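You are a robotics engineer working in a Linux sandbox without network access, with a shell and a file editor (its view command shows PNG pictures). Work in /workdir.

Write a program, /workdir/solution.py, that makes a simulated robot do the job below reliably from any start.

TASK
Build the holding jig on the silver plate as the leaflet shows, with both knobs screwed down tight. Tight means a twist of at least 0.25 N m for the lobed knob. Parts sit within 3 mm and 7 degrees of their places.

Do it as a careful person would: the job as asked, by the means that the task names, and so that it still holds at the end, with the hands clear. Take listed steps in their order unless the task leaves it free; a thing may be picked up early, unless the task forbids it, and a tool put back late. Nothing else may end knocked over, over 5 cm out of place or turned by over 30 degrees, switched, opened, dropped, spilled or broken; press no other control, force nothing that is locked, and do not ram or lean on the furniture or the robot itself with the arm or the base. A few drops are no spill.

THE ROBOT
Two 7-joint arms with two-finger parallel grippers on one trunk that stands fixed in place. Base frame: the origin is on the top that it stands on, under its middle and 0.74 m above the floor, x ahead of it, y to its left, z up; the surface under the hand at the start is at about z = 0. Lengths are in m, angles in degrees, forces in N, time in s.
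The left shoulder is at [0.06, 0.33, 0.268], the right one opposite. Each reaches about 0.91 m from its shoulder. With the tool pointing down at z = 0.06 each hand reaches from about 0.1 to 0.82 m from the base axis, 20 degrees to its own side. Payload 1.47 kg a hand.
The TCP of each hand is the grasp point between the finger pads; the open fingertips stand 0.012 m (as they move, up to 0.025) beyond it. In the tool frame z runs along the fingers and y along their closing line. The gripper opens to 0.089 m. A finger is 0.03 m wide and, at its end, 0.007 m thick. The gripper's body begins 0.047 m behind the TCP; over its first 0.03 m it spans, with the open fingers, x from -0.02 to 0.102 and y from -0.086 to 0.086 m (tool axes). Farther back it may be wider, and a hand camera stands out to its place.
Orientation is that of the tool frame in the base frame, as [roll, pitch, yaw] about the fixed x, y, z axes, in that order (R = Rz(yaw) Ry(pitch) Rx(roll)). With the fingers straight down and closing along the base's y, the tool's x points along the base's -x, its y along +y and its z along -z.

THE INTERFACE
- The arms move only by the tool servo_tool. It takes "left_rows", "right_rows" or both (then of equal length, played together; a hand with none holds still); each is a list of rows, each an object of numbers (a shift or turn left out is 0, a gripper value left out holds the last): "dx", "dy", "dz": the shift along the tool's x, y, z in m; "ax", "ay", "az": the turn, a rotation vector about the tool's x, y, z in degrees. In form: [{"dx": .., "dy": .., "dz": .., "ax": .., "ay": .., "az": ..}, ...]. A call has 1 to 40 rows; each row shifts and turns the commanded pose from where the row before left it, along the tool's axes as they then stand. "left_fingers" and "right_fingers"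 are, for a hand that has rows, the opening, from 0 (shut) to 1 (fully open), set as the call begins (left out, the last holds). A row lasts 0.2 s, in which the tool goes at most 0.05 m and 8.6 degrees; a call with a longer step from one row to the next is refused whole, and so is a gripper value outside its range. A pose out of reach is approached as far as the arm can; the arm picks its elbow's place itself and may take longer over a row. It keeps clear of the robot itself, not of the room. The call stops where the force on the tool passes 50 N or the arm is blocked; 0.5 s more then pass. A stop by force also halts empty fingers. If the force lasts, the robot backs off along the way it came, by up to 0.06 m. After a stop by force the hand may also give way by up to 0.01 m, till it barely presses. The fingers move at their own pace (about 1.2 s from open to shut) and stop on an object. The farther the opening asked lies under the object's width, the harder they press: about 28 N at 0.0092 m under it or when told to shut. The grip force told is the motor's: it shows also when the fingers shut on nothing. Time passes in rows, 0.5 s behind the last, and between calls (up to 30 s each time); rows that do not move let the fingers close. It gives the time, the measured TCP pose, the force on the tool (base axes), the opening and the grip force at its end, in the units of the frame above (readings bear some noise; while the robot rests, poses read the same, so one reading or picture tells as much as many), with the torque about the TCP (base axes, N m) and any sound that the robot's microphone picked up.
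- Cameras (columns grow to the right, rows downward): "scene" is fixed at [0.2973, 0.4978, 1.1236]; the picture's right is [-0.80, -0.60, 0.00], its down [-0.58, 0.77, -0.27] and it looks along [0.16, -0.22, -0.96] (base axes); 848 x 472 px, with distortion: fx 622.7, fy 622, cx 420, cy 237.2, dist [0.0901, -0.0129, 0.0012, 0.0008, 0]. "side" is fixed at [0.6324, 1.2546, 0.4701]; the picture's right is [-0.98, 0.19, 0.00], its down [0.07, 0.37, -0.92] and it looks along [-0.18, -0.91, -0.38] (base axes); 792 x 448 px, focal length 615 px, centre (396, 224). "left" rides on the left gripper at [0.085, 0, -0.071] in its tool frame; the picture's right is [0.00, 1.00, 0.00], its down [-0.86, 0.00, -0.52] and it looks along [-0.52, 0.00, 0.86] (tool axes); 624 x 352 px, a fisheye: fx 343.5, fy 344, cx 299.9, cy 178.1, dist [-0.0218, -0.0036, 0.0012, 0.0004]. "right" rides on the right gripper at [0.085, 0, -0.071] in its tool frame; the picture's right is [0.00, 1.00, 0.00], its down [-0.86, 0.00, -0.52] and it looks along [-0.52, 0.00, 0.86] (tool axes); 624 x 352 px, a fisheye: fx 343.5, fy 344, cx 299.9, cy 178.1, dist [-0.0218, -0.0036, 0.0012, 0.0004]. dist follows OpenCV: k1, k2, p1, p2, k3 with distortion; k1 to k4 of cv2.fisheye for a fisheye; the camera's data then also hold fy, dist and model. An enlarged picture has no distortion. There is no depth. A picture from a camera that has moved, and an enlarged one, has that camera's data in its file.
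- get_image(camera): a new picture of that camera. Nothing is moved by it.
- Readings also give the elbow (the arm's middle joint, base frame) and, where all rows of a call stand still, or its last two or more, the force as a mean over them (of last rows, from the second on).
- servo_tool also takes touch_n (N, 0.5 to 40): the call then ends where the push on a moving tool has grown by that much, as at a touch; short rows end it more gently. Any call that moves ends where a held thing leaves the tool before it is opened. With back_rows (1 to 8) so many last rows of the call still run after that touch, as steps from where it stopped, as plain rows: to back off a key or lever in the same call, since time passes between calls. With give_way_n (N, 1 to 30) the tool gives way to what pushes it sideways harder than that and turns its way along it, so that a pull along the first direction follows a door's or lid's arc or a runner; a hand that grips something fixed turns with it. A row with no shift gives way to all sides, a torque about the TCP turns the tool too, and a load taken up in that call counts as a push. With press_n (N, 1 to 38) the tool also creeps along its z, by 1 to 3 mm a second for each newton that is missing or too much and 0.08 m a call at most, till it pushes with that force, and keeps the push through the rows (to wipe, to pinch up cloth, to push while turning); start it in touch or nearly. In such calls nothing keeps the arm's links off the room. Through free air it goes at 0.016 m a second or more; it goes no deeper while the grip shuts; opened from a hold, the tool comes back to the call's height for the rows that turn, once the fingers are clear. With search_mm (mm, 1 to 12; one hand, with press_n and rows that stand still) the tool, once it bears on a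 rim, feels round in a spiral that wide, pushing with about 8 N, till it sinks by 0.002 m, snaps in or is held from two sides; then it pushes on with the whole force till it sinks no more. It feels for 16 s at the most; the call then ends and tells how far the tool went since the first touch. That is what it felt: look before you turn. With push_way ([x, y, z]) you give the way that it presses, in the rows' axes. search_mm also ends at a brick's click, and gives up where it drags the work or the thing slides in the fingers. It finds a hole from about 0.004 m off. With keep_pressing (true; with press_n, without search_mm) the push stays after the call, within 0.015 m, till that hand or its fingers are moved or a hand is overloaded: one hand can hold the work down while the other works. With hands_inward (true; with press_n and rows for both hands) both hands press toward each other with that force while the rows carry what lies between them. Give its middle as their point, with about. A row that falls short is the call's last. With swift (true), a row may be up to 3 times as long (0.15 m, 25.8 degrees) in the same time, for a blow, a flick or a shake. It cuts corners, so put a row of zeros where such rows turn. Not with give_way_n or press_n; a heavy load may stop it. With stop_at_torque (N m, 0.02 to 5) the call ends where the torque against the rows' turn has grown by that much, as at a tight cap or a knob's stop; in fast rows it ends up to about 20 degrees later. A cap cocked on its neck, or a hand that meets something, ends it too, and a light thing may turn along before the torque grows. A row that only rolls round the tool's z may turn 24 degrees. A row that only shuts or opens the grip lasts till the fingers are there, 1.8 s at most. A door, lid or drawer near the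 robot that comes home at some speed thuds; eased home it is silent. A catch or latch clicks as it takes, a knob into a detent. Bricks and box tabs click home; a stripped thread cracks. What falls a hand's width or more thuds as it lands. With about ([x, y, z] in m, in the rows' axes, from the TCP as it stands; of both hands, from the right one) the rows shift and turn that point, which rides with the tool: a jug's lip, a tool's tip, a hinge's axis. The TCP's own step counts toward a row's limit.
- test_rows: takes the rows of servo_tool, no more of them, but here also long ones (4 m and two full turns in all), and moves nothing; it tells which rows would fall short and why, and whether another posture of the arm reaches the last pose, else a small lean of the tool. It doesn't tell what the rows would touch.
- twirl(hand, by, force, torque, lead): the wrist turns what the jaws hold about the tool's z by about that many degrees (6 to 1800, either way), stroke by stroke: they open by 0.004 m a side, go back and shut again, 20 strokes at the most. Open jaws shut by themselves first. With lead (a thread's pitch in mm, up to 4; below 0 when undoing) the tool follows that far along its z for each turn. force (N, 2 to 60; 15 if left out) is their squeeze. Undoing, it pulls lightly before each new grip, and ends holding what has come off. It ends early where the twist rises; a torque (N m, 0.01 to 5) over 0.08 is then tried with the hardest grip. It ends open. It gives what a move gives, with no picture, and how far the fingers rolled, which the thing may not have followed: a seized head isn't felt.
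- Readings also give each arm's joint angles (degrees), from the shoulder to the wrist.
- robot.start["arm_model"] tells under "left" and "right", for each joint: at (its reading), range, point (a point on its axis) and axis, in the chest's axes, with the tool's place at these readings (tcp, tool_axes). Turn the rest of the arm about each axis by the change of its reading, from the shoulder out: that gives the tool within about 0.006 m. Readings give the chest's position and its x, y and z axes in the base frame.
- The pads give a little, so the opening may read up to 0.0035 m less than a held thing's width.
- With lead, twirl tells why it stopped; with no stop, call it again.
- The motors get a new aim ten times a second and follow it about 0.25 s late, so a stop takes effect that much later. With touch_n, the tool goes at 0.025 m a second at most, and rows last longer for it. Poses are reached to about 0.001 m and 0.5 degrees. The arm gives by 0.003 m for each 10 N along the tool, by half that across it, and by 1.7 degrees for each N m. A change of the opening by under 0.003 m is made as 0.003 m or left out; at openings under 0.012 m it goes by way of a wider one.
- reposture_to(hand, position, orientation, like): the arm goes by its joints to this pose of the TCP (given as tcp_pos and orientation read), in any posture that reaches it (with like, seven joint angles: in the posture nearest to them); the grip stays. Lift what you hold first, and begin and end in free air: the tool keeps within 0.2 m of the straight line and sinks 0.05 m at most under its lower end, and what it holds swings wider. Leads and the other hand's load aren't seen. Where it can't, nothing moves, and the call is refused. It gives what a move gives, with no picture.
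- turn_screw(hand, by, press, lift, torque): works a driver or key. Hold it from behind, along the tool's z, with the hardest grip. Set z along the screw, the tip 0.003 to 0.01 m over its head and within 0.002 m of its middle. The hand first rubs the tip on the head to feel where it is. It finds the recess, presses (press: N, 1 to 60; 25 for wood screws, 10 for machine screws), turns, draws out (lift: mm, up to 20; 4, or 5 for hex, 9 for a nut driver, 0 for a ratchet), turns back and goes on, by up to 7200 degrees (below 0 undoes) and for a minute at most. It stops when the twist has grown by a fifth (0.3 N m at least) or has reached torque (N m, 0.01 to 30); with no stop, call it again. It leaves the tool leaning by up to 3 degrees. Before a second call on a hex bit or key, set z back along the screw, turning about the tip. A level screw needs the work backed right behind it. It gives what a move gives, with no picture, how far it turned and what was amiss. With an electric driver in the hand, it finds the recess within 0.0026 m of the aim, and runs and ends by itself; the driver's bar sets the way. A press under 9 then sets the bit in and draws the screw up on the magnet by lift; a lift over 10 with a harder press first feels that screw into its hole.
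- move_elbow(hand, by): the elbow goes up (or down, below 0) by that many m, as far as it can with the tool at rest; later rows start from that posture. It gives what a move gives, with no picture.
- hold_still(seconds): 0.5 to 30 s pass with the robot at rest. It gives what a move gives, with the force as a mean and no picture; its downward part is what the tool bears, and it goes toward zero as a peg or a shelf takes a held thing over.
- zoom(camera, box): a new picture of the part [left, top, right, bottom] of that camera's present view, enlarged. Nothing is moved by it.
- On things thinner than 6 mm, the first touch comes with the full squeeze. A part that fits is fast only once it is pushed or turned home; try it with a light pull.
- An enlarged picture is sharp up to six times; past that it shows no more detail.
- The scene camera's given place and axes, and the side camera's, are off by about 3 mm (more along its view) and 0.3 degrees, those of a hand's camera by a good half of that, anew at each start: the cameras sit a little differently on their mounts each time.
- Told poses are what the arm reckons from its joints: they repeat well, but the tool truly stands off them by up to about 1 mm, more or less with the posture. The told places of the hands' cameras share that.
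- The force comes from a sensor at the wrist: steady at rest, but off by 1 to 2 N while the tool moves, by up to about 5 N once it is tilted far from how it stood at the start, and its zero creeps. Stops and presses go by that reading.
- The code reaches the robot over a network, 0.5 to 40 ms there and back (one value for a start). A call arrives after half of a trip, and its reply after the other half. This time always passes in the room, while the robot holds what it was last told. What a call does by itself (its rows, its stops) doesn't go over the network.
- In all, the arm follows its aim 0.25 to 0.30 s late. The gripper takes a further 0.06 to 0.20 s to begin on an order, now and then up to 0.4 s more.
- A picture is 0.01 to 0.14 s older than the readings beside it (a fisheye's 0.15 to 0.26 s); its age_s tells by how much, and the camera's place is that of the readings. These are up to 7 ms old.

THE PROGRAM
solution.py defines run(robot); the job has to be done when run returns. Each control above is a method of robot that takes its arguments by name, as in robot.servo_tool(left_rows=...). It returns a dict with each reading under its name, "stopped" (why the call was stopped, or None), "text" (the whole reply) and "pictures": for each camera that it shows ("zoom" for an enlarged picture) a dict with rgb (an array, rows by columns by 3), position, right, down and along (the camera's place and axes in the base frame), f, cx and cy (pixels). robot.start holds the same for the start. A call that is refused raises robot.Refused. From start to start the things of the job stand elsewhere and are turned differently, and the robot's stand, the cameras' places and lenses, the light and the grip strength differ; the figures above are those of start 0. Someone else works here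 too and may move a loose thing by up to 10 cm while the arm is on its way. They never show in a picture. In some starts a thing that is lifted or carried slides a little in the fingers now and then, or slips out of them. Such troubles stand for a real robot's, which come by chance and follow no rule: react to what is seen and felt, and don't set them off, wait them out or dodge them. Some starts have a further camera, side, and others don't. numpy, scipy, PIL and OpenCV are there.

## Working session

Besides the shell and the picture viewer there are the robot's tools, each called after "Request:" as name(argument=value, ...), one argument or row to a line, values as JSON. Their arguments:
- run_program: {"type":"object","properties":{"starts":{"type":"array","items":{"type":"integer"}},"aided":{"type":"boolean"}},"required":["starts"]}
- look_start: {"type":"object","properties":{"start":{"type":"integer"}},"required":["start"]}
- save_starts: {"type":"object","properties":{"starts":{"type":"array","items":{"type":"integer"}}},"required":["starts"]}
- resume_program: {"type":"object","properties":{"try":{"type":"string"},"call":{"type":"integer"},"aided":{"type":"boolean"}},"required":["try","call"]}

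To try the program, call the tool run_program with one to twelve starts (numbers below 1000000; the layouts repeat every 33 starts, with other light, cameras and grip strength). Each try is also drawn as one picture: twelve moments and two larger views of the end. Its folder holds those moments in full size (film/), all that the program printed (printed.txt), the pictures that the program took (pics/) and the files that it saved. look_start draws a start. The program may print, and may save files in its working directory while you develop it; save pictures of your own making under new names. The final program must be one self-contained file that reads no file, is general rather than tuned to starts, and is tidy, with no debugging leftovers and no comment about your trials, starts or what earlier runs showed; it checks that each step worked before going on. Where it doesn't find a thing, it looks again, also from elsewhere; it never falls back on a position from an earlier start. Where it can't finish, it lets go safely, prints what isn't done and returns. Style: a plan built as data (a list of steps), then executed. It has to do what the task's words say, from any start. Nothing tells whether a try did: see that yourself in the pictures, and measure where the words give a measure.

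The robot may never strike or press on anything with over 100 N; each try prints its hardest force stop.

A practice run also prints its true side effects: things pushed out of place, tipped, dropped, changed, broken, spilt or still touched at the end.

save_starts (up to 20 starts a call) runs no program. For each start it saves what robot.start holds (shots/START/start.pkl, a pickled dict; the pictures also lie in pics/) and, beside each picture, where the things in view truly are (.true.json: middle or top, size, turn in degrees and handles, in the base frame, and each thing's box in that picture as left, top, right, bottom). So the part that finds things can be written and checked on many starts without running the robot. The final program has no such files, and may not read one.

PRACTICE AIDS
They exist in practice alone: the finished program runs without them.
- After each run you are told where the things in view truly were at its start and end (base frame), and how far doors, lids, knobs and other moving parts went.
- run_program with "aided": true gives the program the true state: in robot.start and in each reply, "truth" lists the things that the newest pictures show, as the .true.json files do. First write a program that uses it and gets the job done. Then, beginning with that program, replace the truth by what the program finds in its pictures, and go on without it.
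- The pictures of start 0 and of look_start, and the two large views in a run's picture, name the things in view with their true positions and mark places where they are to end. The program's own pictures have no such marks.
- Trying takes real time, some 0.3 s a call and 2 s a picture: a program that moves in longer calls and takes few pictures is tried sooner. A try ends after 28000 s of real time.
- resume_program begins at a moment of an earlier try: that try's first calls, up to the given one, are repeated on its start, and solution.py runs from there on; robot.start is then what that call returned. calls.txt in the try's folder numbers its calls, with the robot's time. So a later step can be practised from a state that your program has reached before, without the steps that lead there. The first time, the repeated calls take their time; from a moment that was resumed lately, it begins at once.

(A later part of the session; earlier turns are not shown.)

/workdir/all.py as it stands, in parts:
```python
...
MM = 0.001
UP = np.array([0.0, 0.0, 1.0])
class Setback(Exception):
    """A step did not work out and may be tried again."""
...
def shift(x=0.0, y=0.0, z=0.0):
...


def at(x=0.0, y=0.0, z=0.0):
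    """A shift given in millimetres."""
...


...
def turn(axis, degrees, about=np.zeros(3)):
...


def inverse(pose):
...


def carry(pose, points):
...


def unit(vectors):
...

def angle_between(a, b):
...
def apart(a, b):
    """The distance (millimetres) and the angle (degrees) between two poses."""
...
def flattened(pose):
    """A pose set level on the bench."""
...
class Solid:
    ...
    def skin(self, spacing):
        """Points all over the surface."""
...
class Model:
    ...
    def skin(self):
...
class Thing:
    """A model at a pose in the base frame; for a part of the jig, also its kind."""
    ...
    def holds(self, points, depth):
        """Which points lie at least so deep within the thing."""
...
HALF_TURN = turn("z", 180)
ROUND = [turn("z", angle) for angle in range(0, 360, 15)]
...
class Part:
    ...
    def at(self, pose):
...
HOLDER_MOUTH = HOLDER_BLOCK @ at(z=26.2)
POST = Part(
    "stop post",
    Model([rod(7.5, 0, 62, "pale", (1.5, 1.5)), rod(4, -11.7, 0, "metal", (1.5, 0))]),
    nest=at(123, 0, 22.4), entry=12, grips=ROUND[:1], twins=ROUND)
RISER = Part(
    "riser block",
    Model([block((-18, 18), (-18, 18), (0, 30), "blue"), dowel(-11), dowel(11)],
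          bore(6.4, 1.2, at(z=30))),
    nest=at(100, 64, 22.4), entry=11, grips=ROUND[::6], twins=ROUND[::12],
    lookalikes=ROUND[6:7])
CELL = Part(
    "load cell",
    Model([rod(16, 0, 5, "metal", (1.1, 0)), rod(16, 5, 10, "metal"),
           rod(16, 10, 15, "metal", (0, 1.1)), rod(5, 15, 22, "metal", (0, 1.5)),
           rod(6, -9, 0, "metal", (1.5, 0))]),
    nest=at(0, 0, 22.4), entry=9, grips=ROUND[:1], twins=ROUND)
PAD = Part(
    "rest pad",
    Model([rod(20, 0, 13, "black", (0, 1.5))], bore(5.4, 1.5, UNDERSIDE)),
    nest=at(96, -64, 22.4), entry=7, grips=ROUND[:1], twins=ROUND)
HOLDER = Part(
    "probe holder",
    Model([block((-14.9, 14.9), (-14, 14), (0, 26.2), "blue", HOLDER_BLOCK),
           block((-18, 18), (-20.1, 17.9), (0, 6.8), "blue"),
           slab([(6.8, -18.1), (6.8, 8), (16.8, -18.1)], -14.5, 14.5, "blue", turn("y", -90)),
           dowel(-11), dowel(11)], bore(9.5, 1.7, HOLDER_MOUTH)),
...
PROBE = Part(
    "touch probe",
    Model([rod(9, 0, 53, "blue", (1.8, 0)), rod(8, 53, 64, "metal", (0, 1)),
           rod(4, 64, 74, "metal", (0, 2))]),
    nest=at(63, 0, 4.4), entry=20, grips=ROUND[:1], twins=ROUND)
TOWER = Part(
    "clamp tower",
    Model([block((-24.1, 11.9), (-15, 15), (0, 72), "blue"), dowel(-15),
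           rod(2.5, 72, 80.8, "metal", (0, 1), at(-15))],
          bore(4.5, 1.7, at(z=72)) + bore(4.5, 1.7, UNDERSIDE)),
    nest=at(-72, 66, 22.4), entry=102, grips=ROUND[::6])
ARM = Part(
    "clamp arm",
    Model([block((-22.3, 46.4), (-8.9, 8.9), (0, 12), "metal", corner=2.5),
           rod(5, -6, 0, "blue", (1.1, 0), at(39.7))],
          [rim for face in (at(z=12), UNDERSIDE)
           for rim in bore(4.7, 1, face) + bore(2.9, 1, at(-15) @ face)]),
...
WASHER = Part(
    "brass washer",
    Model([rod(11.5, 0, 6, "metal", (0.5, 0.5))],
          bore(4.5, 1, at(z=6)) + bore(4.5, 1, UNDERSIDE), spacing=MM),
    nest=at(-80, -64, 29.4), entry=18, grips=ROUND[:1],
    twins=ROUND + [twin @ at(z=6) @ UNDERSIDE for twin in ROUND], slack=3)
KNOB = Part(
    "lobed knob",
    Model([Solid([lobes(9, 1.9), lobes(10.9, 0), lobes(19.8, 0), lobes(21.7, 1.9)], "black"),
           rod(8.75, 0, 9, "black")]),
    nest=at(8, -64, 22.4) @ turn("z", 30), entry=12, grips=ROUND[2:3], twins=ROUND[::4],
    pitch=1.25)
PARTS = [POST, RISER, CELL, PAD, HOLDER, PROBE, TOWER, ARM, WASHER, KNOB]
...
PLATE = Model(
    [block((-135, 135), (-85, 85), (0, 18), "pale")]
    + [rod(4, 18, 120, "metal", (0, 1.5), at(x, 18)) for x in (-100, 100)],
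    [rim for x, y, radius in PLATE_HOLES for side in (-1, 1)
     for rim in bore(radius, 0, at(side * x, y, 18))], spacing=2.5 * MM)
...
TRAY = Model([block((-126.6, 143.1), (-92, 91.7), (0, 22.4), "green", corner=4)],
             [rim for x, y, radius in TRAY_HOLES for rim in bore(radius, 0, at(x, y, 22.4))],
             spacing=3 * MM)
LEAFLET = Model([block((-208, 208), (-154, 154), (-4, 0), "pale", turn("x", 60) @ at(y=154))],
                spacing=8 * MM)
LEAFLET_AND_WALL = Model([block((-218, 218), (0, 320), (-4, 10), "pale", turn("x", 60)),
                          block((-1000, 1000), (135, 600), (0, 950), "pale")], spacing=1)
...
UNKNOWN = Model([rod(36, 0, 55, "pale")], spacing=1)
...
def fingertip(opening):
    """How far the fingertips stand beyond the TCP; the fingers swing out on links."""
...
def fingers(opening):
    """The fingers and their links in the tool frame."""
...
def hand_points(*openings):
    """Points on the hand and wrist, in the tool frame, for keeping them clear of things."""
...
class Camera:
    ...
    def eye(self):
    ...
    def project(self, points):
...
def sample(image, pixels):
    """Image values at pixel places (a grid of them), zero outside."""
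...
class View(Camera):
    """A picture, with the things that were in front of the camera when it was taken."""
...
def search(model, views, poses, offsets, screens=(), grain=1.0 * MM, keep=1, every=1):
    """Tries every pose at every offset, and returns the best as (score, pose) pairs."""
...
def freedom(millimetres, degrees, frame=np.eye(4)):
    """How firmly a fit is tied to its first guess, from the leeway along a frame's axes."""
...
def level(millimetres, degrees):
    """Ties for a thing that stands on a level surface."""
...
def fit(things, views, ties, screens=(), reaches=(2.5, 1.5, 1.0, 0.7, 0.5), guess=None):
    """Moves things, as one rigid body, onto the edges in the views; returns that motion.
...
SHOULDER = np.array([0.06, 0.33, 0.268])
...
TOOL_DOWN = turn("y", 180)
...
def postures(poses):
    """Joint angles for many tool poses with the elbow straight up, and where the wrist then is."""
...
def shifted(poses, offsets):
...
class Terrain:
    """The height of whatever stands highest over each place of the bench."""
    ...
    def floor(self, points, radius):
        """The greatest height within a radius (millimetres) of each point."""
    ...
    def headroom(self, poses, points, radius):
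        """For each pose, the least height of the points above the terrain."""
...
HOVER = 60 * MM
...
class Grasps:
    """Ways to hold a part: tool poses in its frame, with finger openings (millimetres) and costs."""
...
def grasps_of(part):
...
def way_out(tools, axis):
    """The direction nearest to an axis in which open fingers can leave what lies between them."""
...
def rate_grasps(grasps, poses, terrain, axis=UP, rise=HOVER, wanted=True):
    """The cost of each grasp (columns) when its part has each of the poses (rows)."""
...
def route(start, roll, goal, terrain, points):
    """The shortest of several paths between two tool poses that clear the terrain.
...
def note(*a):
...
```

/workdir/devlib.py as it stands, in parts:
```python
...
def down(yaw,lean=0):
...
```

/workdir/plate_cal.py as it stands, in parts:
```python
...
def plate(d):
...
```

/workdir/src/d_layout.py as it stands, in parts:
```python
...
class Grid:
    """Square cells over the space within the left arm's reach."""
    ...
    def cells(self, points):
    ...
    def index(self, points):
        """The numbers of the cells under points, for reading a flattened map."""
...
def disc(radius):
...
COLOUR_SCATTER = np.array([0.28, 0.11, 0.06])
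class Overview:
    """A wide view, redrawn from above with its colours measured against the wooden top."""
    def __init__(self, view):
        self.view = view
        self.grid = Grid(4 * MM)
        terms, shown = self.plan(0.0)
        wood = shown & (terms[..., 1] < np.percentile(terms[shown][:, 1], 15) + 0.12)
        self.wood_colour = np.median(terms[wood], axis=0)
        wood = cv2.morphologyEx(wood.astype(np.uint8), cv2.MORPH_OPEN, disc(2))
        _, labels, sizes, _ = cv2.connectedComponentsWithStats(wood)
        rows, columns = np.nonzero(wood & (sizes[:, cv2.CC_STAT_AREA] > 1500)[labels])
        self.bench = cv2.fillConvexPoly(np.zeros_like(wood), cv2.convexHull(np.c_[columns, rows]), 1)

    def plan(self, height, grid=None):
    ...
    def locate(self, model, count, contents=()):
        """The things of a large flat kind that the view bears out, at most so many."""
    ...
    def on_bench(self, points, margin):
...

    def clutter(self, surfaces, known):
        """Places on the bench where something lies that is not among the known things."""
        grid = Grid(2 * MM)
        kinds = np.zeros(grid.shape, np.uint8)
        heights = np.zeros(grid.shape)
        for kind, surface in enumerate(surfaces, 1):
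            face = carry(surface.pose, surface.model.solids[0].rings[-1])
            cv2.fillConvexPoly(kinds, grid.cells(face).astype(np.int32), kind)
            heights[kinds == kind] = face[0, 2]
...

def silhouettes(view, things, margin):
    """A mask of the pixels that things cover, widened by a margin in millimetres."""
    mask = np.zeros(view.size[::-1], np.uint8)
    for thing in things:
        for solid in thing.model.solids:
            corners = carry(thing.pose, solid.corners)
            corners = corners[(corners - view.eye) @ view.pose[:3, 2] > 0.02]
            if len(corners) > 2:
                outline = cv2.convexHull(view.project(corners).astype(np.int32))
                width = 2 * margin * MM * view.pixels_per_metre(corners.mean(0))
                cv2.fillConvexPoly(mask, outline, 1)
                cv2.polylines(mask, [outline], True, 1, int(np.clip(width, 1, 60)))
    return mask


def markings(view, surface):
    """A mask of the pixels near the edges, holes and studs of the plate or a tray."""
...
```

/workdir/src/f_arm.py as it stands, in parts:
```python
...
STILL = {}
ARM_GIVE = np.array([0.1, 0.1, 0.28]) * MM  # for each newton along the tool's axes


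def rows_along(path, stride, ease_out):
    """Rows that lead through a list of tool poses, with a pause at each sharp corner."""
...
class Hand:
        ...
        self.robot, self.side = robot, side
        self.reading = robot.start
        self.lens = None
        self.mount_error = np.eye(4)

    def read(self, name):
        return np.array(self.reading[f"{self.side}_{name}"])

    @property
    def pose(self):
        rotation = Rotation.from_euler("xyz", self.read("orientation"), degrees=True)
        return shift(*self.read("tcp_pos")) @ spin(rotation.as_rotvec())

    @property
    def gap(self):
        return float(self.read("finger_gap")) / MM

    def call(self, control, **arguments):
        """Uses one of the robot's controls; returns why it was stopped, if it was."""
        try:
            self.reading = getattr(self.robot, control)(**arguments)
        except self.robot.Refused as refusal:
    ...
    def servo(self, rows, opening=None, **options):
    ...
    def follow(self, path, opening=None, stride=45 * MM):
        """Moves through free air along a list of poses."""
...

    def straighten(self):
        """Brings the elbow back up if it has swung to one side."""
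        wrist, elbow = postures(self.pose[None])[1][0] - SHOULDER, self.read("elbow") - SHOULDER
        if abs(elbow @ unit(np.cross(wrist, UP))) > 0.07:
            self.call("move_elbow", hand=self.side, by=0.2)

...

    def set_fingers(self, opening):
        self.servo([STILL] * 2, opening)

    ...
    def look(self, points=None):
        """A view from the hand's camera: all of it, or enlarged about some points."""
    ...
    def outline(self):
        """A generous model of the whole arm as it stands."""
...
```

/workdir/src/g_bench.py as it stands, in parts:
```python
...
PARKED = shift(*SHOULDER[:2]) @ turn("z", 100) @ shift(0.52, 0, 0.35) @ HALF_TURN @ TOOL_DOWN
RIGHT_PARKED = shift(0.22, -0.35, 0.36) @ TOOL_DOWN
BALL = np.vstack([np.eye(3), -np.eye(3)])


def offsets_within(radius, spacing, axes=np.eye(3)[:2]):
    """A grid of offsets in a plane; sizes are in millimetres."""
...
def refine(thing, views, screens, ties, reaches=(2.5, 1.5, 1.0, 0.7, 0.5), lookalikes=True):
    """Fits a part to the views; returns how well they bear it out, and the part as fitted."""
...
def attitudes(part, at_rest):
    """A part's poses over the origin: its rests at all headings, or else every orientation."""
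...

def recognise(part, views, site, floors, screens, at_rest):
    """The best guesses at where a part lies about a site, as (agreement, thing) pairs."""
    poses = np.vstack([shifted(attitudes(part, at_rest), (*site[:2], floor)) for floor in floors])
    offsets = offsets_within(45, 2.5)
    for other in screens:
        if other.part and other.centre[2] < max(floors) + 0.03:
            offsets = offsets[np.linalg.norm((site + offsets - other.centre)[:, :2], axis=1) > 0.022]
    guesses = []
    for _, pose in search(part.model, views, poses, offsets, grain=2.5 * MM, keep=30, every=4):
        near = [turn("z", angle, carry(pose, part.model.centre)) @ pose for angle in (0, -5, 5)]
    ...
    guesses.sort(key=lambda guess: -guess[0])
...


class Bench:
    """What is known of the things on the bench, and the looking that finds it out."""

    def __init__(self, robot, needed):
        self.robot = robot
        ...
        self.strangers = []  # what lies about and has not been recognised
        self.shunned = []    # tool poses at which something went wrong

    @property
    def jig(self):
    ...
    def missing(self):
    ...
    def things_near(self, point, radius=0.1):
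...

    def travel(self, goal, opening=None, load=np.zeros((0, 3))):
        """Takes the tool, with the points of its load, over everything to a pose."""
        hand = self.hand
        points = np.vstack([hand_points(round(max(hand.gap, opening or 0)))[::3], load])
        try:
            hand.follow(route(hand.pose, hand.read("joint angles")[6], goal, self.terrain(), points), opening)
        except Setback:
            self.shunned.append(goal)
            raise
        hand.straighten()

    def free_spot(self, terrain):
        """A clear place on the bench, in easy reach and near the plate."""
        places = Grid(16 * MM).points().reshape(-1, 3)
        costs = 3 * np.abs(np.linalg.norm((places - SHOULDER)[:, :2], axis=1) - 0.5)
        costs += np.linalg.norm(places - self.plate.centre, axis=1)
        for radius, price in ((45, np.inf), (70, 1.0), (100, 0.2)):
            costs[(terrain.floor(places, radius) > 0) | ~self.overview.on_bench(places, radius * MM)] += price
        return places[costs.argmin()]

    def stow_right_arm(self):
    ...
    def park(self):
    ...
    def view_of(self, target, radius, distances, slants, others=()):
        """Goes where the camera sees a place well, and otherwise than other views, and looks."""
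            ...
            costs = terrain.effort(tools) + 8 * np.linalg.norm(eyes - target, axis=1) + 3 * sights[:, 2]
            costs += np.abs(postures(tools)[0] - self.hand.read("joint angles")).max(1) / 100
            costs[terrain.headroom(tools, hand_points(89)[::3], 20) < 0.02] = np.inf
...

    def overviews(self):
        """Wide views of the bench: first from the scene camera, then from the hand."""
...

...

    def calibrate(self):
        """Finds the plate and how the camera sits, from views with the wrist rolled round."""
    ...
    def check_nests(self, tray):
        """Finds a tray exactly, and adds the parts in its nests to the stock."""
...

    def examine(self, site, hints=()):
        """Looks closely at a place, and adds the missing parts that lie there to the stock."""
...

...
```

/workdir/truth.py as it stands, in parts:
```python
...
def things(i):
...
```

```bash
cd /workdir && python - <<'E'
s=open('src/f_arm.py').read()
s=s.replace('''ARM_GIVE = np.array([0.1, 0.1, 0.28]) * MM  # for each newton along the tool's axes
''','')
a=s.index('    def straighten(');b=s.index('    def set_fingers(')
s=s[:a]+'''    def raise_elbow(self):
        """Brings the elbow back up if it has swung to one side."""
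        wrist, elbow = postures(self.pose[None])[1][0] - SHOULDER, self.read("elbow") - SHOULDER
        if abs(elbow @ unit(np.cross(wrist, UP))) > 0.07:
            self.call("move_elbow", hand=self.side, by=0.2)

    def untwist(self):
        """Takes the arm back to its plain posture; the tool has to be well in the open."""
        if abs(self.joints[2]) > 30:
            self.call("reposture_to", hand=self.side, position=self.read("tcp_pos").tolist(),
                      orientation=self.read("orientation").tolist(),
                      like=postures(self.pose[None])[0][0].tolist())

    def feel(self, path, force, stride=5 * MM):
        """Moves slowly along a list of poses, but stops at a touch; tells whether there was one."""
        return bool(self.servo(rows_along([self.pose, *path], stride, False), touch_n=force))

    def press(self, direction, force, rows=(STILL, STILL), **options):
        """Pushes with a steady force in a direction of the base frame, and then eases off."""
        way = (self.pose[:3, :3].T @ direction).tolist()
        self.servo(list(rows), press_n=force, push_way=way, **options)
        self.feel([shifted(self.pose, 2 * MM * direction)], 1, stride=MM)  # a stop ends all strain

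'''+s[b:]
s=s.replace('''    @property
    def gap(self):''','''    @property
    def joints(self):
        return self.read("joint angles")

    @property
    def gap(self):''')
open('src/f_arm.py','w').write(s)

s=open('src/d_layout.py').read()
a=s.index('    def clutter(');b=s.index('def silhouettes(')
s=s[:a]+'''    def clutter(self, surfaces, known, earlier=None):
        """Places on the bench where something lies that is not among the known things.

        Given an earlier overview from the same camera, only what has come since then counts.
        """
        grid = Grid(2 * MM)
        kinds, heights = np.zeros(grid.shape, np.uint8), np.zeros(grid.shape)
        for kind, surface in enumerate(surfaces, 1):
            face = carry(surface.pose, surface.model.solids[0].rings[-1])
            cv2.fillConvexPoly(kinds, grid.cells(face).astype(np.int32), kind)
            heights[kinds == kind] = face[0, 2]
        places = grid.points(heights)
        pixels = self.view.project(places)
        terms, shown = self.plan(heights, grid)
        shown &= self.on_bench(places, 12 * MM)
        covered = silhouettes(self.view, known, 6)
        for surface in surfaces:
            covered |= markings(self.view, surface)
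        odd = oddities(terms, kinds, shown & (sample(covered, pixels) == 0))
        if earlier:
            terms_then, shown_then = earlier.plan(heights, grid)
            shown &= shown_then & (sample(silhouettes(self.view, known, 3), pixels) == 0)
            change = cv2.blur(terms - terms_then, (3, 3))
            change = np.linalg.norm((change - np.median(change[shown], 0)) / COLOUR_SCATTER, axis=-1)
            vacated = sample(silhouettes(self.view, earlier.contents, 14), pixels) > 0
            odd = np.where(vacated, odd, shown & (change > 0.7))
        odd = cv2.morphologyEx(odd.astype(np.uint8), cv2.MORPH_CLOSE, disc(1))
        odd = cv2.morphologyEx(odd, cv2.MORPH_OPEN, disc(2))
        self.odd = odd; self.shown = shown; self.terms = terms  # DEV
        count, labels = cv2.connectedComponents(cv2.dilate(odd, disc(2)))
        blobs = [places[(labels == label) & (odd > 0)] for label in range(1, count)]
        sites = [np.r_[blob[:, :2].mean(0), np.median(blob[:, 2])]
                 for blob in blobs if 25 <= len(blob) <= 2000]
        return [site + (self.view.eye - site) * (1, 1, 0) * 0.02 / self.view.eye[2] for site in sites]


def oddities(terms, kinds, shown):
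    """Which cells differ in colour from the surface of their kind around them."""
    odd = np.zeros(kinds.shape, bool)
    for kind in np.unique(kinds[shown]):
        area = shown & (kinds == kind)
        off = (terms - np.median(terms[area], axis=0)) / COLOUR_SCATTER
        plain = (area & (np.abs(off).max(-1) < 2)).astype(np.float32)
        usual = cv2.blur(off * plain[..., None], (41, 41)) / (cv2.blur(plain, (41, 41))[..., None] + 1e-6)
        odd |= area & (np.linalg.norm(off - usual, axis=-1) > 1.1)
    return odd


'''+s[b:]
s=s.replace('''        self.view = view
        self.grid = Grid(4 * MM)
''','''        self.view = view
        self.contents = []  # the parts that it turned out to show
        self.grid = Grid(4 * MM)
''')
open('src/d_layout.py','w').write(s)

s=open('src/g_bench.py').read()
a=s.index('def recognise(');b=s.index('class Bench:')
s=s[:a]+'''def recognise(part, views, poses, radius, screens, ties):
    """The best guesses at how a part lies, within a radius of some poses over one place."""
    centre = carry(poses[0], part.model.centre)
    offsets = offsets_within(radius, 2.5)
    for other in screens:
        distances = np.linalg.norm(centre + offsets - other.centre, axis=1)
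        if other.part and distances.max() > 0.02:
            offsets = offsets[distances > min(0.02, other.model.radius)]
    guesses = []
    for _, pose in search(part.model, views, poses, offsets, grain=2.5 * MM, keep=30, every=4):
        near = [turn("z", angle, carry(pose, part.model.centre)) @ pose for angle in (0, -5, 5)]
        guesses += search(part.model, views, near, offsets_within(6, 1), screens, 1.2 * MM, every=2)
    guesses.sort(key=lambda guess: -guess[0])
    fitted = [refine(part.at(pose), views, screens, ties, (4, 3, 2, 1.5, 1))[1] for _, pose in guesses[:5]]
    return [refine(thing, views, screens, freedom((2, 2, 1), (2, 2, 4))) for thing in fitted]


def is_plausible(thing, neighbours):
    """Whether a thing keeps out of the bench and out of other things."""
    points = carry(thing.pose, thing.model.skin)
    core = thing.centre + 0.7 * (points - thing.centre)
    return points[:, 2].min() > -2.5 * MM and all(other.holds(core, 0).mean() < 0.25 for other in neighbours)


'''+s[b:]
s=s.replace('''        self.shunned = []    # tool poses at which something went wrong
''','''        self.shunned = []    # tool poses at which something went wrong
        self.lost = None     # a part that went missing, as it last was
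''')
a=s.index('    def travel(');b=s.index('    def free_spot(')
s=s[:a]+'''    def travel(self, goal, opening=None, load=np.zeros((0, 3))):
        """Takes the tool, with the points of its load, over everything to a pose."""
        hand, terrain = self.hand, self.terrain()
        points = np.vstack([hand_points(round(max(hand.gap, opening or 0)))[::3], load])
        for target in (goal, PARKED, goal):
            try:
                path = route(hand.pose, hand.joints[6], target, terrain, points)
                if (opening or 0) > hand.gap + 3 and terrain.headroom(hand.pose[None], points, 4)[0] < 0:
                    hand.follow(path[:1])
                hand.follow(path, opening, stride=(32 if len(load) else 45) * MM)
            except Setback:
                self.shunned.append(goal)
                raise
            if target is PARKED:
                hand.untwist()
            if target is goal and abs(hand.joints[2]) < 70:
                break
        hand.raise_elbow()

'''+s[b:]
a=s.index('    def overviews(');b=s.index('    def calibrate(')
s=s[:a]+'''    def scene(self):
        """What the scene camera shows with the arm out of its way."""
        self.park()
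        picture = self.robot.get_image(camera="scene")["pictures"]["scene"]
        return Overview(View(picture, screens=[self.hand.outline(), *self.fixtures]))

    def overviews(self):
        """Wide views of the bench: first from the scene camera, then from the hand."""
        yield self.scene()
        for bearing in (0, 40, -40):
            with suppress(Setback):
                self.travel(shift(*SHOULDER[:2]) @ turn("z", bearing) @ shift(0.42, 0, 0.4)
                            @ HALF_TURN @ turn("y", 25) @ TOOL_DOWN)
                view = self.hand.look()
                view.screens += self.fixtures
                yield Overview(view)

    def survey(self):
        """Looks over the bench until the plate and all the parts that are needed are found."""
        for overview in self.overviews():
            self.overview = self.overview or overview
            with suppress(Setback):
                self.find_furniture(overview)
                self.comb(lambda: self.sites(overview))
            if not self.missing:
                break
        self.overview.contents += [thing.part.at(thing.pose) for thing in self.stock]
        if self.plate is None:
            raise Setback("the silver plate was not found")

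    def find_lost(self):
        """Looks for a part that went missing, first where the scene has changed near it."""
        lost, self.lost = self.lost, None
        if lost:
            place = np.r_[lost.centre[:2], min(lost.centre[2], 0.02)]
            self.strangers.append(Thing(UNKNOWN, shift(*place)))
            overview = self.scene()
            self.comb(lambda: [*sorted(self.sites(overview, earlier=self.overview),
                                       key=lambda site: np.linalg.norm(site - place)), place], [lost])
        if self.missing:
            self.survey()

    def find_furniture(self, overview):
        """Finds whichever of the leaflet, the plate and the two trays are not yet known."""
        self.leaflets = self.leaflets or overview.locate(LEAFLET, 1)
        new_plate = self.plate is None
        if new_plate:
            self.plate = next(iter(overview.locate(PLATE, 1)), None)
        if self.plate is None:
            raise Setback("the silver plate is not in view")
        new_trays = [tray for tray in (overview.locate(TRAY, 2, PARTS) if len(self.trays) < 2 else ())
                     if all(apart(tray.pose, known.pose)[0] > 150 for known in self.trays)]
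        self.trays += new_trays
        nested = [part.at(tray.pose @ part.nest) for tray in new_trays for part in PARTS]
        self.strangers = nested + [Thing(UNKNOWN, shift(*site)) for site in self.sites(overview, nested)]
        try:
            if new_plate:
                self.calibrate()
        finally:
            for tray in new_trays:
                self.check_nests(tray)

    def sites(self, overview, more=(), earlier=None):
        """The places where an overview shows something unknown, the likeliest first."""
        known = self.jig[1:] + self.stock + self.leaflets + list(more)
        surfaces = [self.plate] + self.trays
        return sorted(overview.clutter(surfaces, known, earlier),
                      key=lambda site: min(np.linalg.norm(site - thing.centre) for thing in surfaces))

    def comb(self, list_sites, hints=()):
        """Examines one site after another until no part is missing."""
        empty = []
        while True:
            sites = list_sites()
            note("sites", *[site / MM for site in sites])  # DEV
            self.strangers = [Thing(UNKNOWN, shift(*site)) for site in sites]
            sites = [site for site in sites if all(np.linalg.norm(site - other) > 0.02 for other in empty)]
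            if not (self.missing and sites and len(empty) < 6):
                break
            count = len(self.stock)
            with suppress(Setback):
                self.examine(sites[0], hints)
            if len(self.stock) == count:
                empty.append(sites[0])
        self.strangers = [thing for thing in self.strangers if not self.things_near(thing.centre, 0.06)]

'''+s[b:]
a=s.index('    def examine(')
s=s[:a]+'''    def examine(self, site, hints):
        """Looks at a place from two or three sides; a missing part there is added to the stock."""
        target = site + 0.018 * UP
        views = [self.view_of(target, 0.07, (0.21, 0.25, 0.3), (25, 38, 50))]
        hints = [*hints, *(part.at(tray.pose @ part.nest) for tray in self.trays for part in PARTS)]
        for enough in (SURE, 0.55):
            views.append(self.view_of(target, 0.07, (0.21, 0.25, 0.3), (25, 38, 50), views))
            score, thing = self.identify(target, views, hints)
            if score > enough:
                self.stock.append(thing)
            if not 0.35 < score <= enough:
                return
            target, hints = thing.centre, [thing, *hints]

    def identify(self, place, views, hints):
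        """The missing part that best explains views of a place, and how well it does."""
        screens = self.things_near(place)
        neighbours = screens + [Thing(LEAFLET_AND_WALL, leaflet.pose) for leaflet in self.leaflets]
        heights = Terrain(self.jig + self.trays).floor(place + offsets_within(30, 6), 0)
        floors, counts = np.unique(heights.round(3), return_counts=True)
        floors = floors[counts >= min(10, counts.max())]

        def poses_over(part, at_rest, floors):
            return np.vstack([shifted(attitudes(part, at_rest), (*place[:2], floor)) for floor in floors])

        trials = [[(hint.part, [hint.pose @ heading for heading in ROUND], 10, level(3, 8)) for hint in hints
                   if hint.part in self.missing and np.linalg.norm((hint.centre - place)[:2]) < 0.045],
                  [(part, poses_over(part, True, floors), 45, level(3, 8)) for part in self.missing],
                  [(part, poses_over(part, False, floors[:2]), 45, freedom((3, 3, 3), (10, 10, 10)))
                   for part in self.missing]]
        best = (0, None)
        for trial in trials:
            for part, poses, radius, ties in trial:
                guesses = recognise(part, views, poses, radius, screens, ties)
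                best = max([best] + [guess for guess in guesses if is_plausible(guess[1], neighbours)],
                           key=lambda guess: guess[0])
            note("identify", len(views), best[1], best[0])  # DEV
            if best[0] > SURE:
                break
        return best
'''
s=s.replace('''BALL = np.vstack([np.eye(3), -np.eye(3)])
''','''BALL = np.vstack([np.eye(3), -np.eye(3)])
SURE = 0.72  # the agreement at which a guess needs no further proof
''')
s=s.replace('''self.hand.read("joint angles")''','self.hand.joints')
open('src/g_bench.py','w').write(s)
E
cat > src/h_fitter.py <<'E'


# ---------------------------------------------------------------------------------------------
# Fitting the parts
# ---------------------------------------------------------------------------------------------

TIGHT = 0.4  # N m, with a margin over the 0.25 that the job asks for


@dataclass
class Hold:
    """A part between the fingers."""
    part: Part
    pose: np.ndarray  # in the tool frame
    width: int
    opening: int
    failures: int = 0

    def as_grasps(self):
        return Grasps(*(np.array([value]) for value in (inverse(self.pose), self.width, self.opening, 0.0)))


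class Fitter:
    """Takes parts from the bench to their seats, by way of the bench where one grasp won't do."""

    def __init__(self, bench):
        self.bench, self.hand = bench, bench.hand
        self.hold = None
        self.placed = None  # a part that was let go at its seat and has not been checked

    @property
    def held(self):
        return self.hold.part.at(self.hand.pose @ self.hold.pose)

    def fit_part(self, step):
        """Carries out one step of the plan, and starts afresh wherever something goes wrong."""
        bench, trouble = self.bench, None
        for _ in range(20):
            try:
                if self.placed:
                    return self.finish(step)
                if not self.hold:
                    if bench.lost or all(thing.part is not step.part for thing in bench.stock):
                        bench.find_lost()
                    self.pick(*self.choose(step))
                self.deliver(step)
            except Setback as setback:
                note("SETBACK", step.part.name, str(setback)[:150])  # DEV
                trouble = setback
                self.recover()
        raise Setback(f"the {step.part.name} could not be seated ({trouble})")

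    def recover(self):
        """Notes a part that has left the fingers, and lifts the hand off the work."""
        hand = self.hand
        if self.hold and hand.gap < self.hold.width - 5:
            self.bench.lost, self.hold = self.held, None
        if hand.pose[2, 3] < 0.17:
            with suppress(Setback):
                hand.feel([shifted(hand.pose, 0.02 * UP)], 15)

    def stand_down(self):
        """Lays down whatever is held and takes the hand clear of the work."""
        for _ in range(3):
            with suppress(Setback):
                while self.hold:
                    goals, costs = self.resting_places(self.hold.part, self.hold.as_grasps(), True)
                    self.lay_down(goals[costs.argmin()])
                return self.bench.park()
            self.recover()

    # Choosing ----------------------------------------------------------------------------------

    def seatings(self, step, grasps, wanted, terrain):
        """The cost of each grasp (columns) at the seat, for each of the part's twins (rows)."""
        part, seat = step.part, self.bench.plate.pose @ step.seat
        if part.pitch:
            on_axis = np.hypot(*grasps.poses[:, :2, 3].T) < 3 * MM
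            wanted = wanted & on_axis & (grasps.poses[:, 2, 2] < -np.cos(np.radians(5)))
        goals = [seat @ at(z=part.slack) @ twin for twin in part.twins]
        return rate_grasps(grasps, goals, terrain, seat[:3, 2], max(HOVER, (part.entry + 20) * MM), wanted)

    def resting_places(self, part, grasps, wanted, terrain=None, drops=(0, 8, 20)):
        """Poses in which to lay a part down, the more upright the better, and the grasps' costs."""
        terrain = terrain or self.bench.terrain()
        spot = shift(*self.bench.free_spot(terrain))
        goals, costs = [], []
        for (rest, firm), drop in product(part.rests, drops):
            if firm:
                poses = [at(z=drop) @ spot @ heading @ rest for heading in ROUND[::2]]
                tilt = min(angle_between((rest @ twin)[:3, 2], UP) for twin in part.twins)
                goals += poses
                costs.append(rate_grasps(grasps, poses, terrain, wanted=wanted) + 7 + tilt / 9 + drop / 2)
        return goals, np.vstack(costs)

    def choose(self, step):
        """The part, and the hold on it, that promise the easiest passage to the seat."""
        bench, part = self.bench, step.part
        grasps, options = grasps_of(part), []
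        for thing in (thing for thing in bench.stock if thing.part is part):
            terrain = bench.terrain(without=thing)
            picks = rate_grasps(grasps, [thing.pose @ twin for twin in part.twins], terrain)
            holding = grasps.costs + picks.min(0)
            wanted = np.isfinite(holding)
            onward = self.seatings(step, grasps, wanted, terrain).min(0)
            if wanted.any() and (holding + onward).min() > holding.min() + 8:
                onward = np.minimum(onward, self.resting_places(part, grasps, wanted, terrain, [0])[1].min(0))
            costs = holding + np.minimum(onward, 50)
            best = costs.argmin()
            distance = np.linalg.norm(thing.centre - (bench.plate.pose @ step.seat)[:3, 3])
            in_the_way = bench.plate.holds([thing.centre * (1, 1, 0) + 0.009 * UP], -0.01)[0]
            options.append((costs[best] + 5 * distance - 30 * in_the_way, thing,
                            part.twins[picks[:, best].argmin()], best))
        cost, thing, twin, best = min(options, key=lambda option: option[0], default=[np.inf] * 4)
        if np.isinf(cost):
            raise Setback(f"no {part.name} can be grasped")
        note("choose", thing, cost, "grasp", grasps.poses[best][:3, 3] / MM, angle_between(grasps.poses[best][:3, 2], -UP))  # DEV
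        thing.pose = thing.pose @ twin
        return thing, Hold(part, inverse(grasps.poses[best]), grasps.widths[best], grasps.openings[best])

    def deliver(self, step):
        """Takes the held part to its seat, or else lays it down for a better grasp."""
        hold, terrain = self.hold, self.bench.terrain()
        seatings = self.seatings(step, hold.as_grasps(), hold.failures < 4, terrain)
        goals, rests = self.resting_places(hold.part, hold.as_grasps(), seatings.min() > 8, terrain)
        note("deliver", seatings.min(), rests.min())  # DEV
        if seatings.min() < rests.min():
            self.seat(step, step.part.twins[seatings.argmin()])
        elif np.isfinite(rests.min()):
            self.lay_down(goals[rests.argmin()])
        else:
            self.lay_down(self.as_held())

    def as_held(self):
        """A pose just over a free spot that the part reaches with the tool straight down."""
        spot = self.bench.free_spot(self.bench.terrain())
        bearing = np.degrees(np.arctan2(*(spot - SHOULDER)[1::-1]))
        tool = shift(*spot) @ turn("z", bearing + 180) @ TOOL_DOWN
        points = np.vstack([carry(self.hold.pose, self.hold.part.model.corners), hand_points(self.hold.width)])
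        return shifted(tool, -carry(tool, points)[:, 2].min() * UP) @ self.hold.pose

    # Picking up and laying down ----------------------------------------------------------------

    def track(self, thing):
        """Looks at a part that is about to be picked up, and corrects its pose."""
        view = self.hand.look(thing.centre + (thing.model.radius + 10 * MM) * BALL)
        screens = [other for other in self.bench.things_near(thing.centre) if other is not thing]
        poses = [turn("z", angle, thing.centre) @ thing.pose for angle in (0, -6, 6)]
        guess = search(thing.model, [view], poses, offsets_within(9, 0.7), screens, 0.7 * MM)[0][1]
        ties = freedom((3, 3, 0.5), (0.7, 0.7, 5))
        options = [refine(thing.part.at(pose), [view], screens, ties, lookalikes=False)
                   for pose in (thing.pose, guess)]
        score, found = options[1] if options[1][0] > options[0][0] + 0.03 else options[0]
        note("track", found, score, apart(found.pose, thing.pose))  # DEV
        thing.pose = found.pose
        return score > 0.4

    def pick(self, thing, hold):
        bench, hand = self.bench, self.hand
        grasp = inverse(hold.pose)
        way = way_out(thing.pose @ grasp, UP)
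        bench.travel(shifted(thing.pose @ grasp, HOVER * way), hold.opening)
        is_there = self.track(thing)
        bench.stock.remove(thing)
        bench.lost = thing
        tool = thing.pose @ grasp
        if not is_there:
            bench.shunned.append(tool)
            raise Setback(f"the {thing.part.name} is not where it was")
        hover = shifted(tool, (HOVER - 4 * MM) * way)
        hand.feel([hover, tool], 6)
        offset = inverse(hand.pose) @ tool
        if np.linalg.norm(offset[:3, 3]) < 3 * MM:
            hand.set_fingers(0)
            note("grip", hand.gap, hold.width, offset[:3, 3] / MM, hand.read("force"))  # DEV
            if abs(hand.gap - hold.width) < 3.5:
                hold.pose = shift(offset[0, 3], 0, offset[2, 3]) @ hold.pose
                self.hold, bench.lost = hold, None
                return hand.follow([shifted(tool, 0.035 * UP)], stride=12 * MM)
            hand.set_fingers(hold.opening)
        bench.shunned.append(tool)
        hand.follow([hover], stride=15 * MM)
        raise Setback(f"the fingers did not close on the {thing.part.name}")

    def carry_to(self, pose):
        """Carries the held part to a pose."""
        hold = self.hold
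        load = carry(hold.pose, hold.part.model.skin[::4])
        self.bench.travel(pose @ inverse(hold.pose), load=load)
        self.check_grip()

    def check_grip(self):
        if self.hand.gap < self.hold.width - 5:
            raise Setback(f"the {self.hold.part.name} has left the fingers")

    def check_hold(self, view):
        """Measures how the part sits in the fingers; tells whether it has shifted much."""
        hold, tool = self.hold, self.hand.pose
        part, expected = hold.part, self.held
        steady = refine(expected, [view], (), freedom((0.6, 0.2, 0.6), (0.5, 1, 0.5), tool), lookalikes=False)
        pad = np.array([0, 0, fingertip(hold.width) - 8]) * MM
        poses = [tool @ shift(*offset) @ turn("y", angle, pad) @ hold.pose
                 for offset in offsets_within(21, 7, np.eye(3)[::2]) if offset @ tool[2, :3] < 8 * MM
                 for angle in (0, -7, 7, -15, 15, -25, 25)]
        guesses = search(part.model, [view], poses, offsets_within(5, 1, tool[:3, ::2].T[:2]),
                         grain=0.8 * MM, keep=3, every=2)
        slid = max((refine(part.at(pose), [view], (), freedom((3, 0.2, 3), (0.5, 5, 0.5), tool),
                           (3, 2, 1.5, 1, 0.7, 0.5), lookalikes=False) for _, pose in guesses),
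                   key=lambda option: option[0])
        found = slid[1] if slid[0] > steady[0] + (0.02 if hold.failures else 0.08) else steady[1]
        note("hold", steady[0], tool[:3, :3].T @ (steady[1].centre - expected.centre) / MM, apart(steady[1].pose, expected.pose)[1], "slid", slid[0], tool[:3, :3].T @ (slid[1].centre - expected.centre) / MM, apart(slid[1].pose, expected.pose)[1])  # DEV
        hold.pose = inverse(tool) @ found.pose
        distance, angle = apart(found.pose, expected.pose)
        return distance > 5 or angle > 6

    def release(self):
        """Opens the fingers; returns the part as it was let go."""
        thing = self.held
        self.hand.set_fingers(self.hold.opening)
        self.hold = None
        return thing

    def withdraw(self, axis):
        hand = self.hand
        hand.follow([shifted(hand.pose, HOVER * way_out(hand.pose, axis))], stride=20 * MM)

    def lay_down(self, goal):
        hand = self.hand
        self.carry_to(shifted(goal, 0.03 * UP))
        if self.check_hold(hand.look(carry(self.held.pose, 1.5 * self.held.model.corners))):
            return
        tool = goal @ inverse(self.hold.pose)
        height = carry(goal, self.hold.part.model.corners)[:, 2].min()
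        hand.feel([shifted(tool, 0.025 * UP), shifted(tool, -(height + 3 * MM) * UP)], 3, stride=3 * MM)
        self.check_grip()
        thing = self.release()
        thing.pose = shifted(thing.pose, -carry(thing.pose, thing.model.corners)[:, 2].min() * UP)
        self.bench.stock.append(thing)
        self.withdraw(UP)

    # Seating -----------------------------------------------------------------------------------

    def sight_seat(self, step, thing):
        """Looks at a seat and a part; returns the view and the jig's things as they appear in it."""
        bench = self.bench
        place = (bench.plate.pose @ step.seat)[:3, 3]
        view = self.hand.look(np.vstack([carry(thing.pose, thing.model.corners), place + 0.045 * BALL[[0, 1, 3, 4]]]))
        motion = fit(bench.jig, [view], freedom((1.5, 1.5, 0.5), (0.1, 0.1, 0.4)), [thing],
                     (3, 2, 1.5, 1, 0.7, 0.5))
        note("sight", (carry(motion, place) - place) / MM)  # DEV
        return view, [Thing(other.model, motion @ other.pose) for other in bench.jig]

    def seat(self, step, twin):
        """Lowers the held part into its seat by feel, and lets go of it there."""
        hand, hold, part = self.hand, self.hold, step.part
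        self.carry_to(self.bench.plate.pose @ step.seat @ at(z=part.entry + 20) @ twin)
        view, jig = self.sight_seat(step, self.held)
        if self.check_hold(view):
            return
        seat = jig[0].pose @ step.seat
        inward = -seat[:3, 2]

        def tool_at(height):
            return seat @ at(z=height) @ twin @ inverse(hold.pose)

        def height():
            self.check_grip()
            return (inverse(seat) @ self.held.pose @ inverse(twin))[2, 3] / MM

        hand.feel([tool_at(part.entry + 15), tool_at(part.slack - 2.5)], 5, stride=(3 + part.entry / 50) * MM)
        note("felt", height())  # DEV
        before = part.entry + 5
        while part.slack + 1.8 < height() < before - 2:
            before = height()
            hand.press(inward, 12, search_mm=3)
            note("searched", height(), hand.read("force"), (inverse(seat) @ self.held.pose)[:2, 3] / MM)  # DEV
        if height() > part.slack + 2.5:
            hold.failures += 1
            hand.follow([tool_at(max(part.entry, height()) + 15)], stride=10 * MM)
            if hold.failures % 2 == 0 and part.lookalikes:
                hold.pose = hold.pose @ part.lookalikes[0]
            raise Setback(f"the {part.name} would not go in")
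        if part.pitch:
            hand.press(inward, 4, [{"az": 15}] * int(min(8, (hand.joints[6] + 168) / 15)))
        elif not part.slack:
            hand.press(inward, 10)
        note("pressed", height(), hand.read("force"))  # DEV
        self.placed = self.release()
        self.withdraw(-inward)

    def finish(self, step):
        """Checks by eye that a part is in its seat, and screws it down if it has a thread."""
        part, tight = step.part, not step.part.pitch
        for _ in range(10):
            offset = self.measure(step)
            if offset is None or (tight and not part.pitch and offset[2, 3] > 2.5 * MM):
                break
            if tight and offset[2, 3] < 2.5 * MM:
                self.bench.built.append((part, step.seat))
                self.placed = None
                return
            tight = self.screw(step, offset, undo=tight)
        self.bench.lost, self.placed = self.placed, None
        raise Setback(f"the {part.name} is not in its seat")

    def measure(self, step):
        """How a part stands off its seat, or None if it is not seen there even from elsewhere."""
        bench, part = self.bench, step.part
        expected = part.at(bench.plate.pose @ step.seat)
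        for attempt in range(3):
            if attempt:
                views = [view]
                bench.strangers.append(self.placed)
                try:
                    bench.view_of(expected.centre, 0.05, (0.17, 0.21), (30, 42, 55), views)
                finally:
                    bench.strangers.remove(self.placed)
            view, jig = self.sight_seat(step, expected)
            seat = jig[0].pose @ step.seat
            poses = [seat @ turn("z", angle) for angle in range(0, 60 if part.pitch else 1, 6)]
            offsets = np.arange(0, part.entry + 3, 0.7)[:, None] * MM * seat[:3, 2]
            guesses = [search(part.model, [view], poses, some, jig, 0.7 * MM)[0][1] for some in (offsets[:2], offsets)]
            ties = freedom((0.7, 0.7, 1), (0.7, 0.7, 4), seat)
            options = [refine(part.at(pose), [view], jig, ties, lookalikes=False) for pose in guesses]
            score, thing = options[1] if options[1][0] > options[0][0] + 0.05 else options[0]
            offset = inverse(seat) @ thing.pose
            note("measure", score, offset[:3, 3] / MM, apart(seat, thing.pose)[1], options[1][0])  # DEV
            if score > 0.5 and np.linalg.norm(offset[:2, 3]) < 3 * MM:
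                self.placed = thing
                if part.pitch or offset[2, 3] < 2.5 * MM or attempt:
                    return offset
        return None

    def screw(self, step, offset, undo):
        """Turns a knob that stands on its stud; tells whether the twist rose to the full torque."""
        bench, hand, part = self.bench, self.hand, step.part
        knob = bench.plate.pose @ step.seat
        knob = shift(*self.placed.pose[:2, 3], knob[2, 3] + offset[2, 3]) @ flattened(self.placed.pose @ inverse(shift(*self.placed.pose[:3, 3] * 0)))
        raise NotImplementedError


# ---------------------------------------------------------------------------------------------
# The plan
# ---------------------------------------------------------------------------------------------

@dataclass(eq=False)
class Step:
    part: Part
    side: str
    seat: np.ndarray  # in the plate's frame


def pair(part, x, y, z, pose=np.eye(4), mirrored=False):
    """The two steps that fit a part on the left and on the right of the plate."""
    return [Step(part, "left", at(-x, y, z) @ pose),
            Step(part, "right", at(x, y, z) @ (HALF_TURN if mirrored else np.eye(4)) @ pose)]


PLAN = [
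    *pair(POST, 44, 71, 18),
    *pair(RISER, 44, 18, 17.5),
    *pair(CELL, 44, 18, 48.5),
    *pair(PAD, 44, 18, 63.5),
    *pair(HOLDER, 44, -57, 18),
    *pair(PROBE, 44, -57, 18, HOLDER_MOUTH @ at(z=-21)),
    *pair(TOWER, 100, 18, 18, mirrored=True),
    *pair(ARM, 100, 18, 90, mirrored=True),
    *pair(WASHER, 100, 18, 102),
    *pair(KNOB, 100, 18, 108.5),
]


def run(robot):
    bench = Bench(robot, [step.part for step in PLAN])
    fitter = Fitter(bench)
    steps = list(PLAN)
    try:
        bench.stow_right_arm()
        bench.survey()
        while steps:
            fitter.fit_part(steps[0])
            steps.pop(0)
    except Setback as setback:
        print(f"Stopped: {setback}.")
        print("Not done:", ", ".join(f"{step.side} {step.part.name}" for step in steps))
    fitter.stand_down()
E
```

```text
(no output)
```

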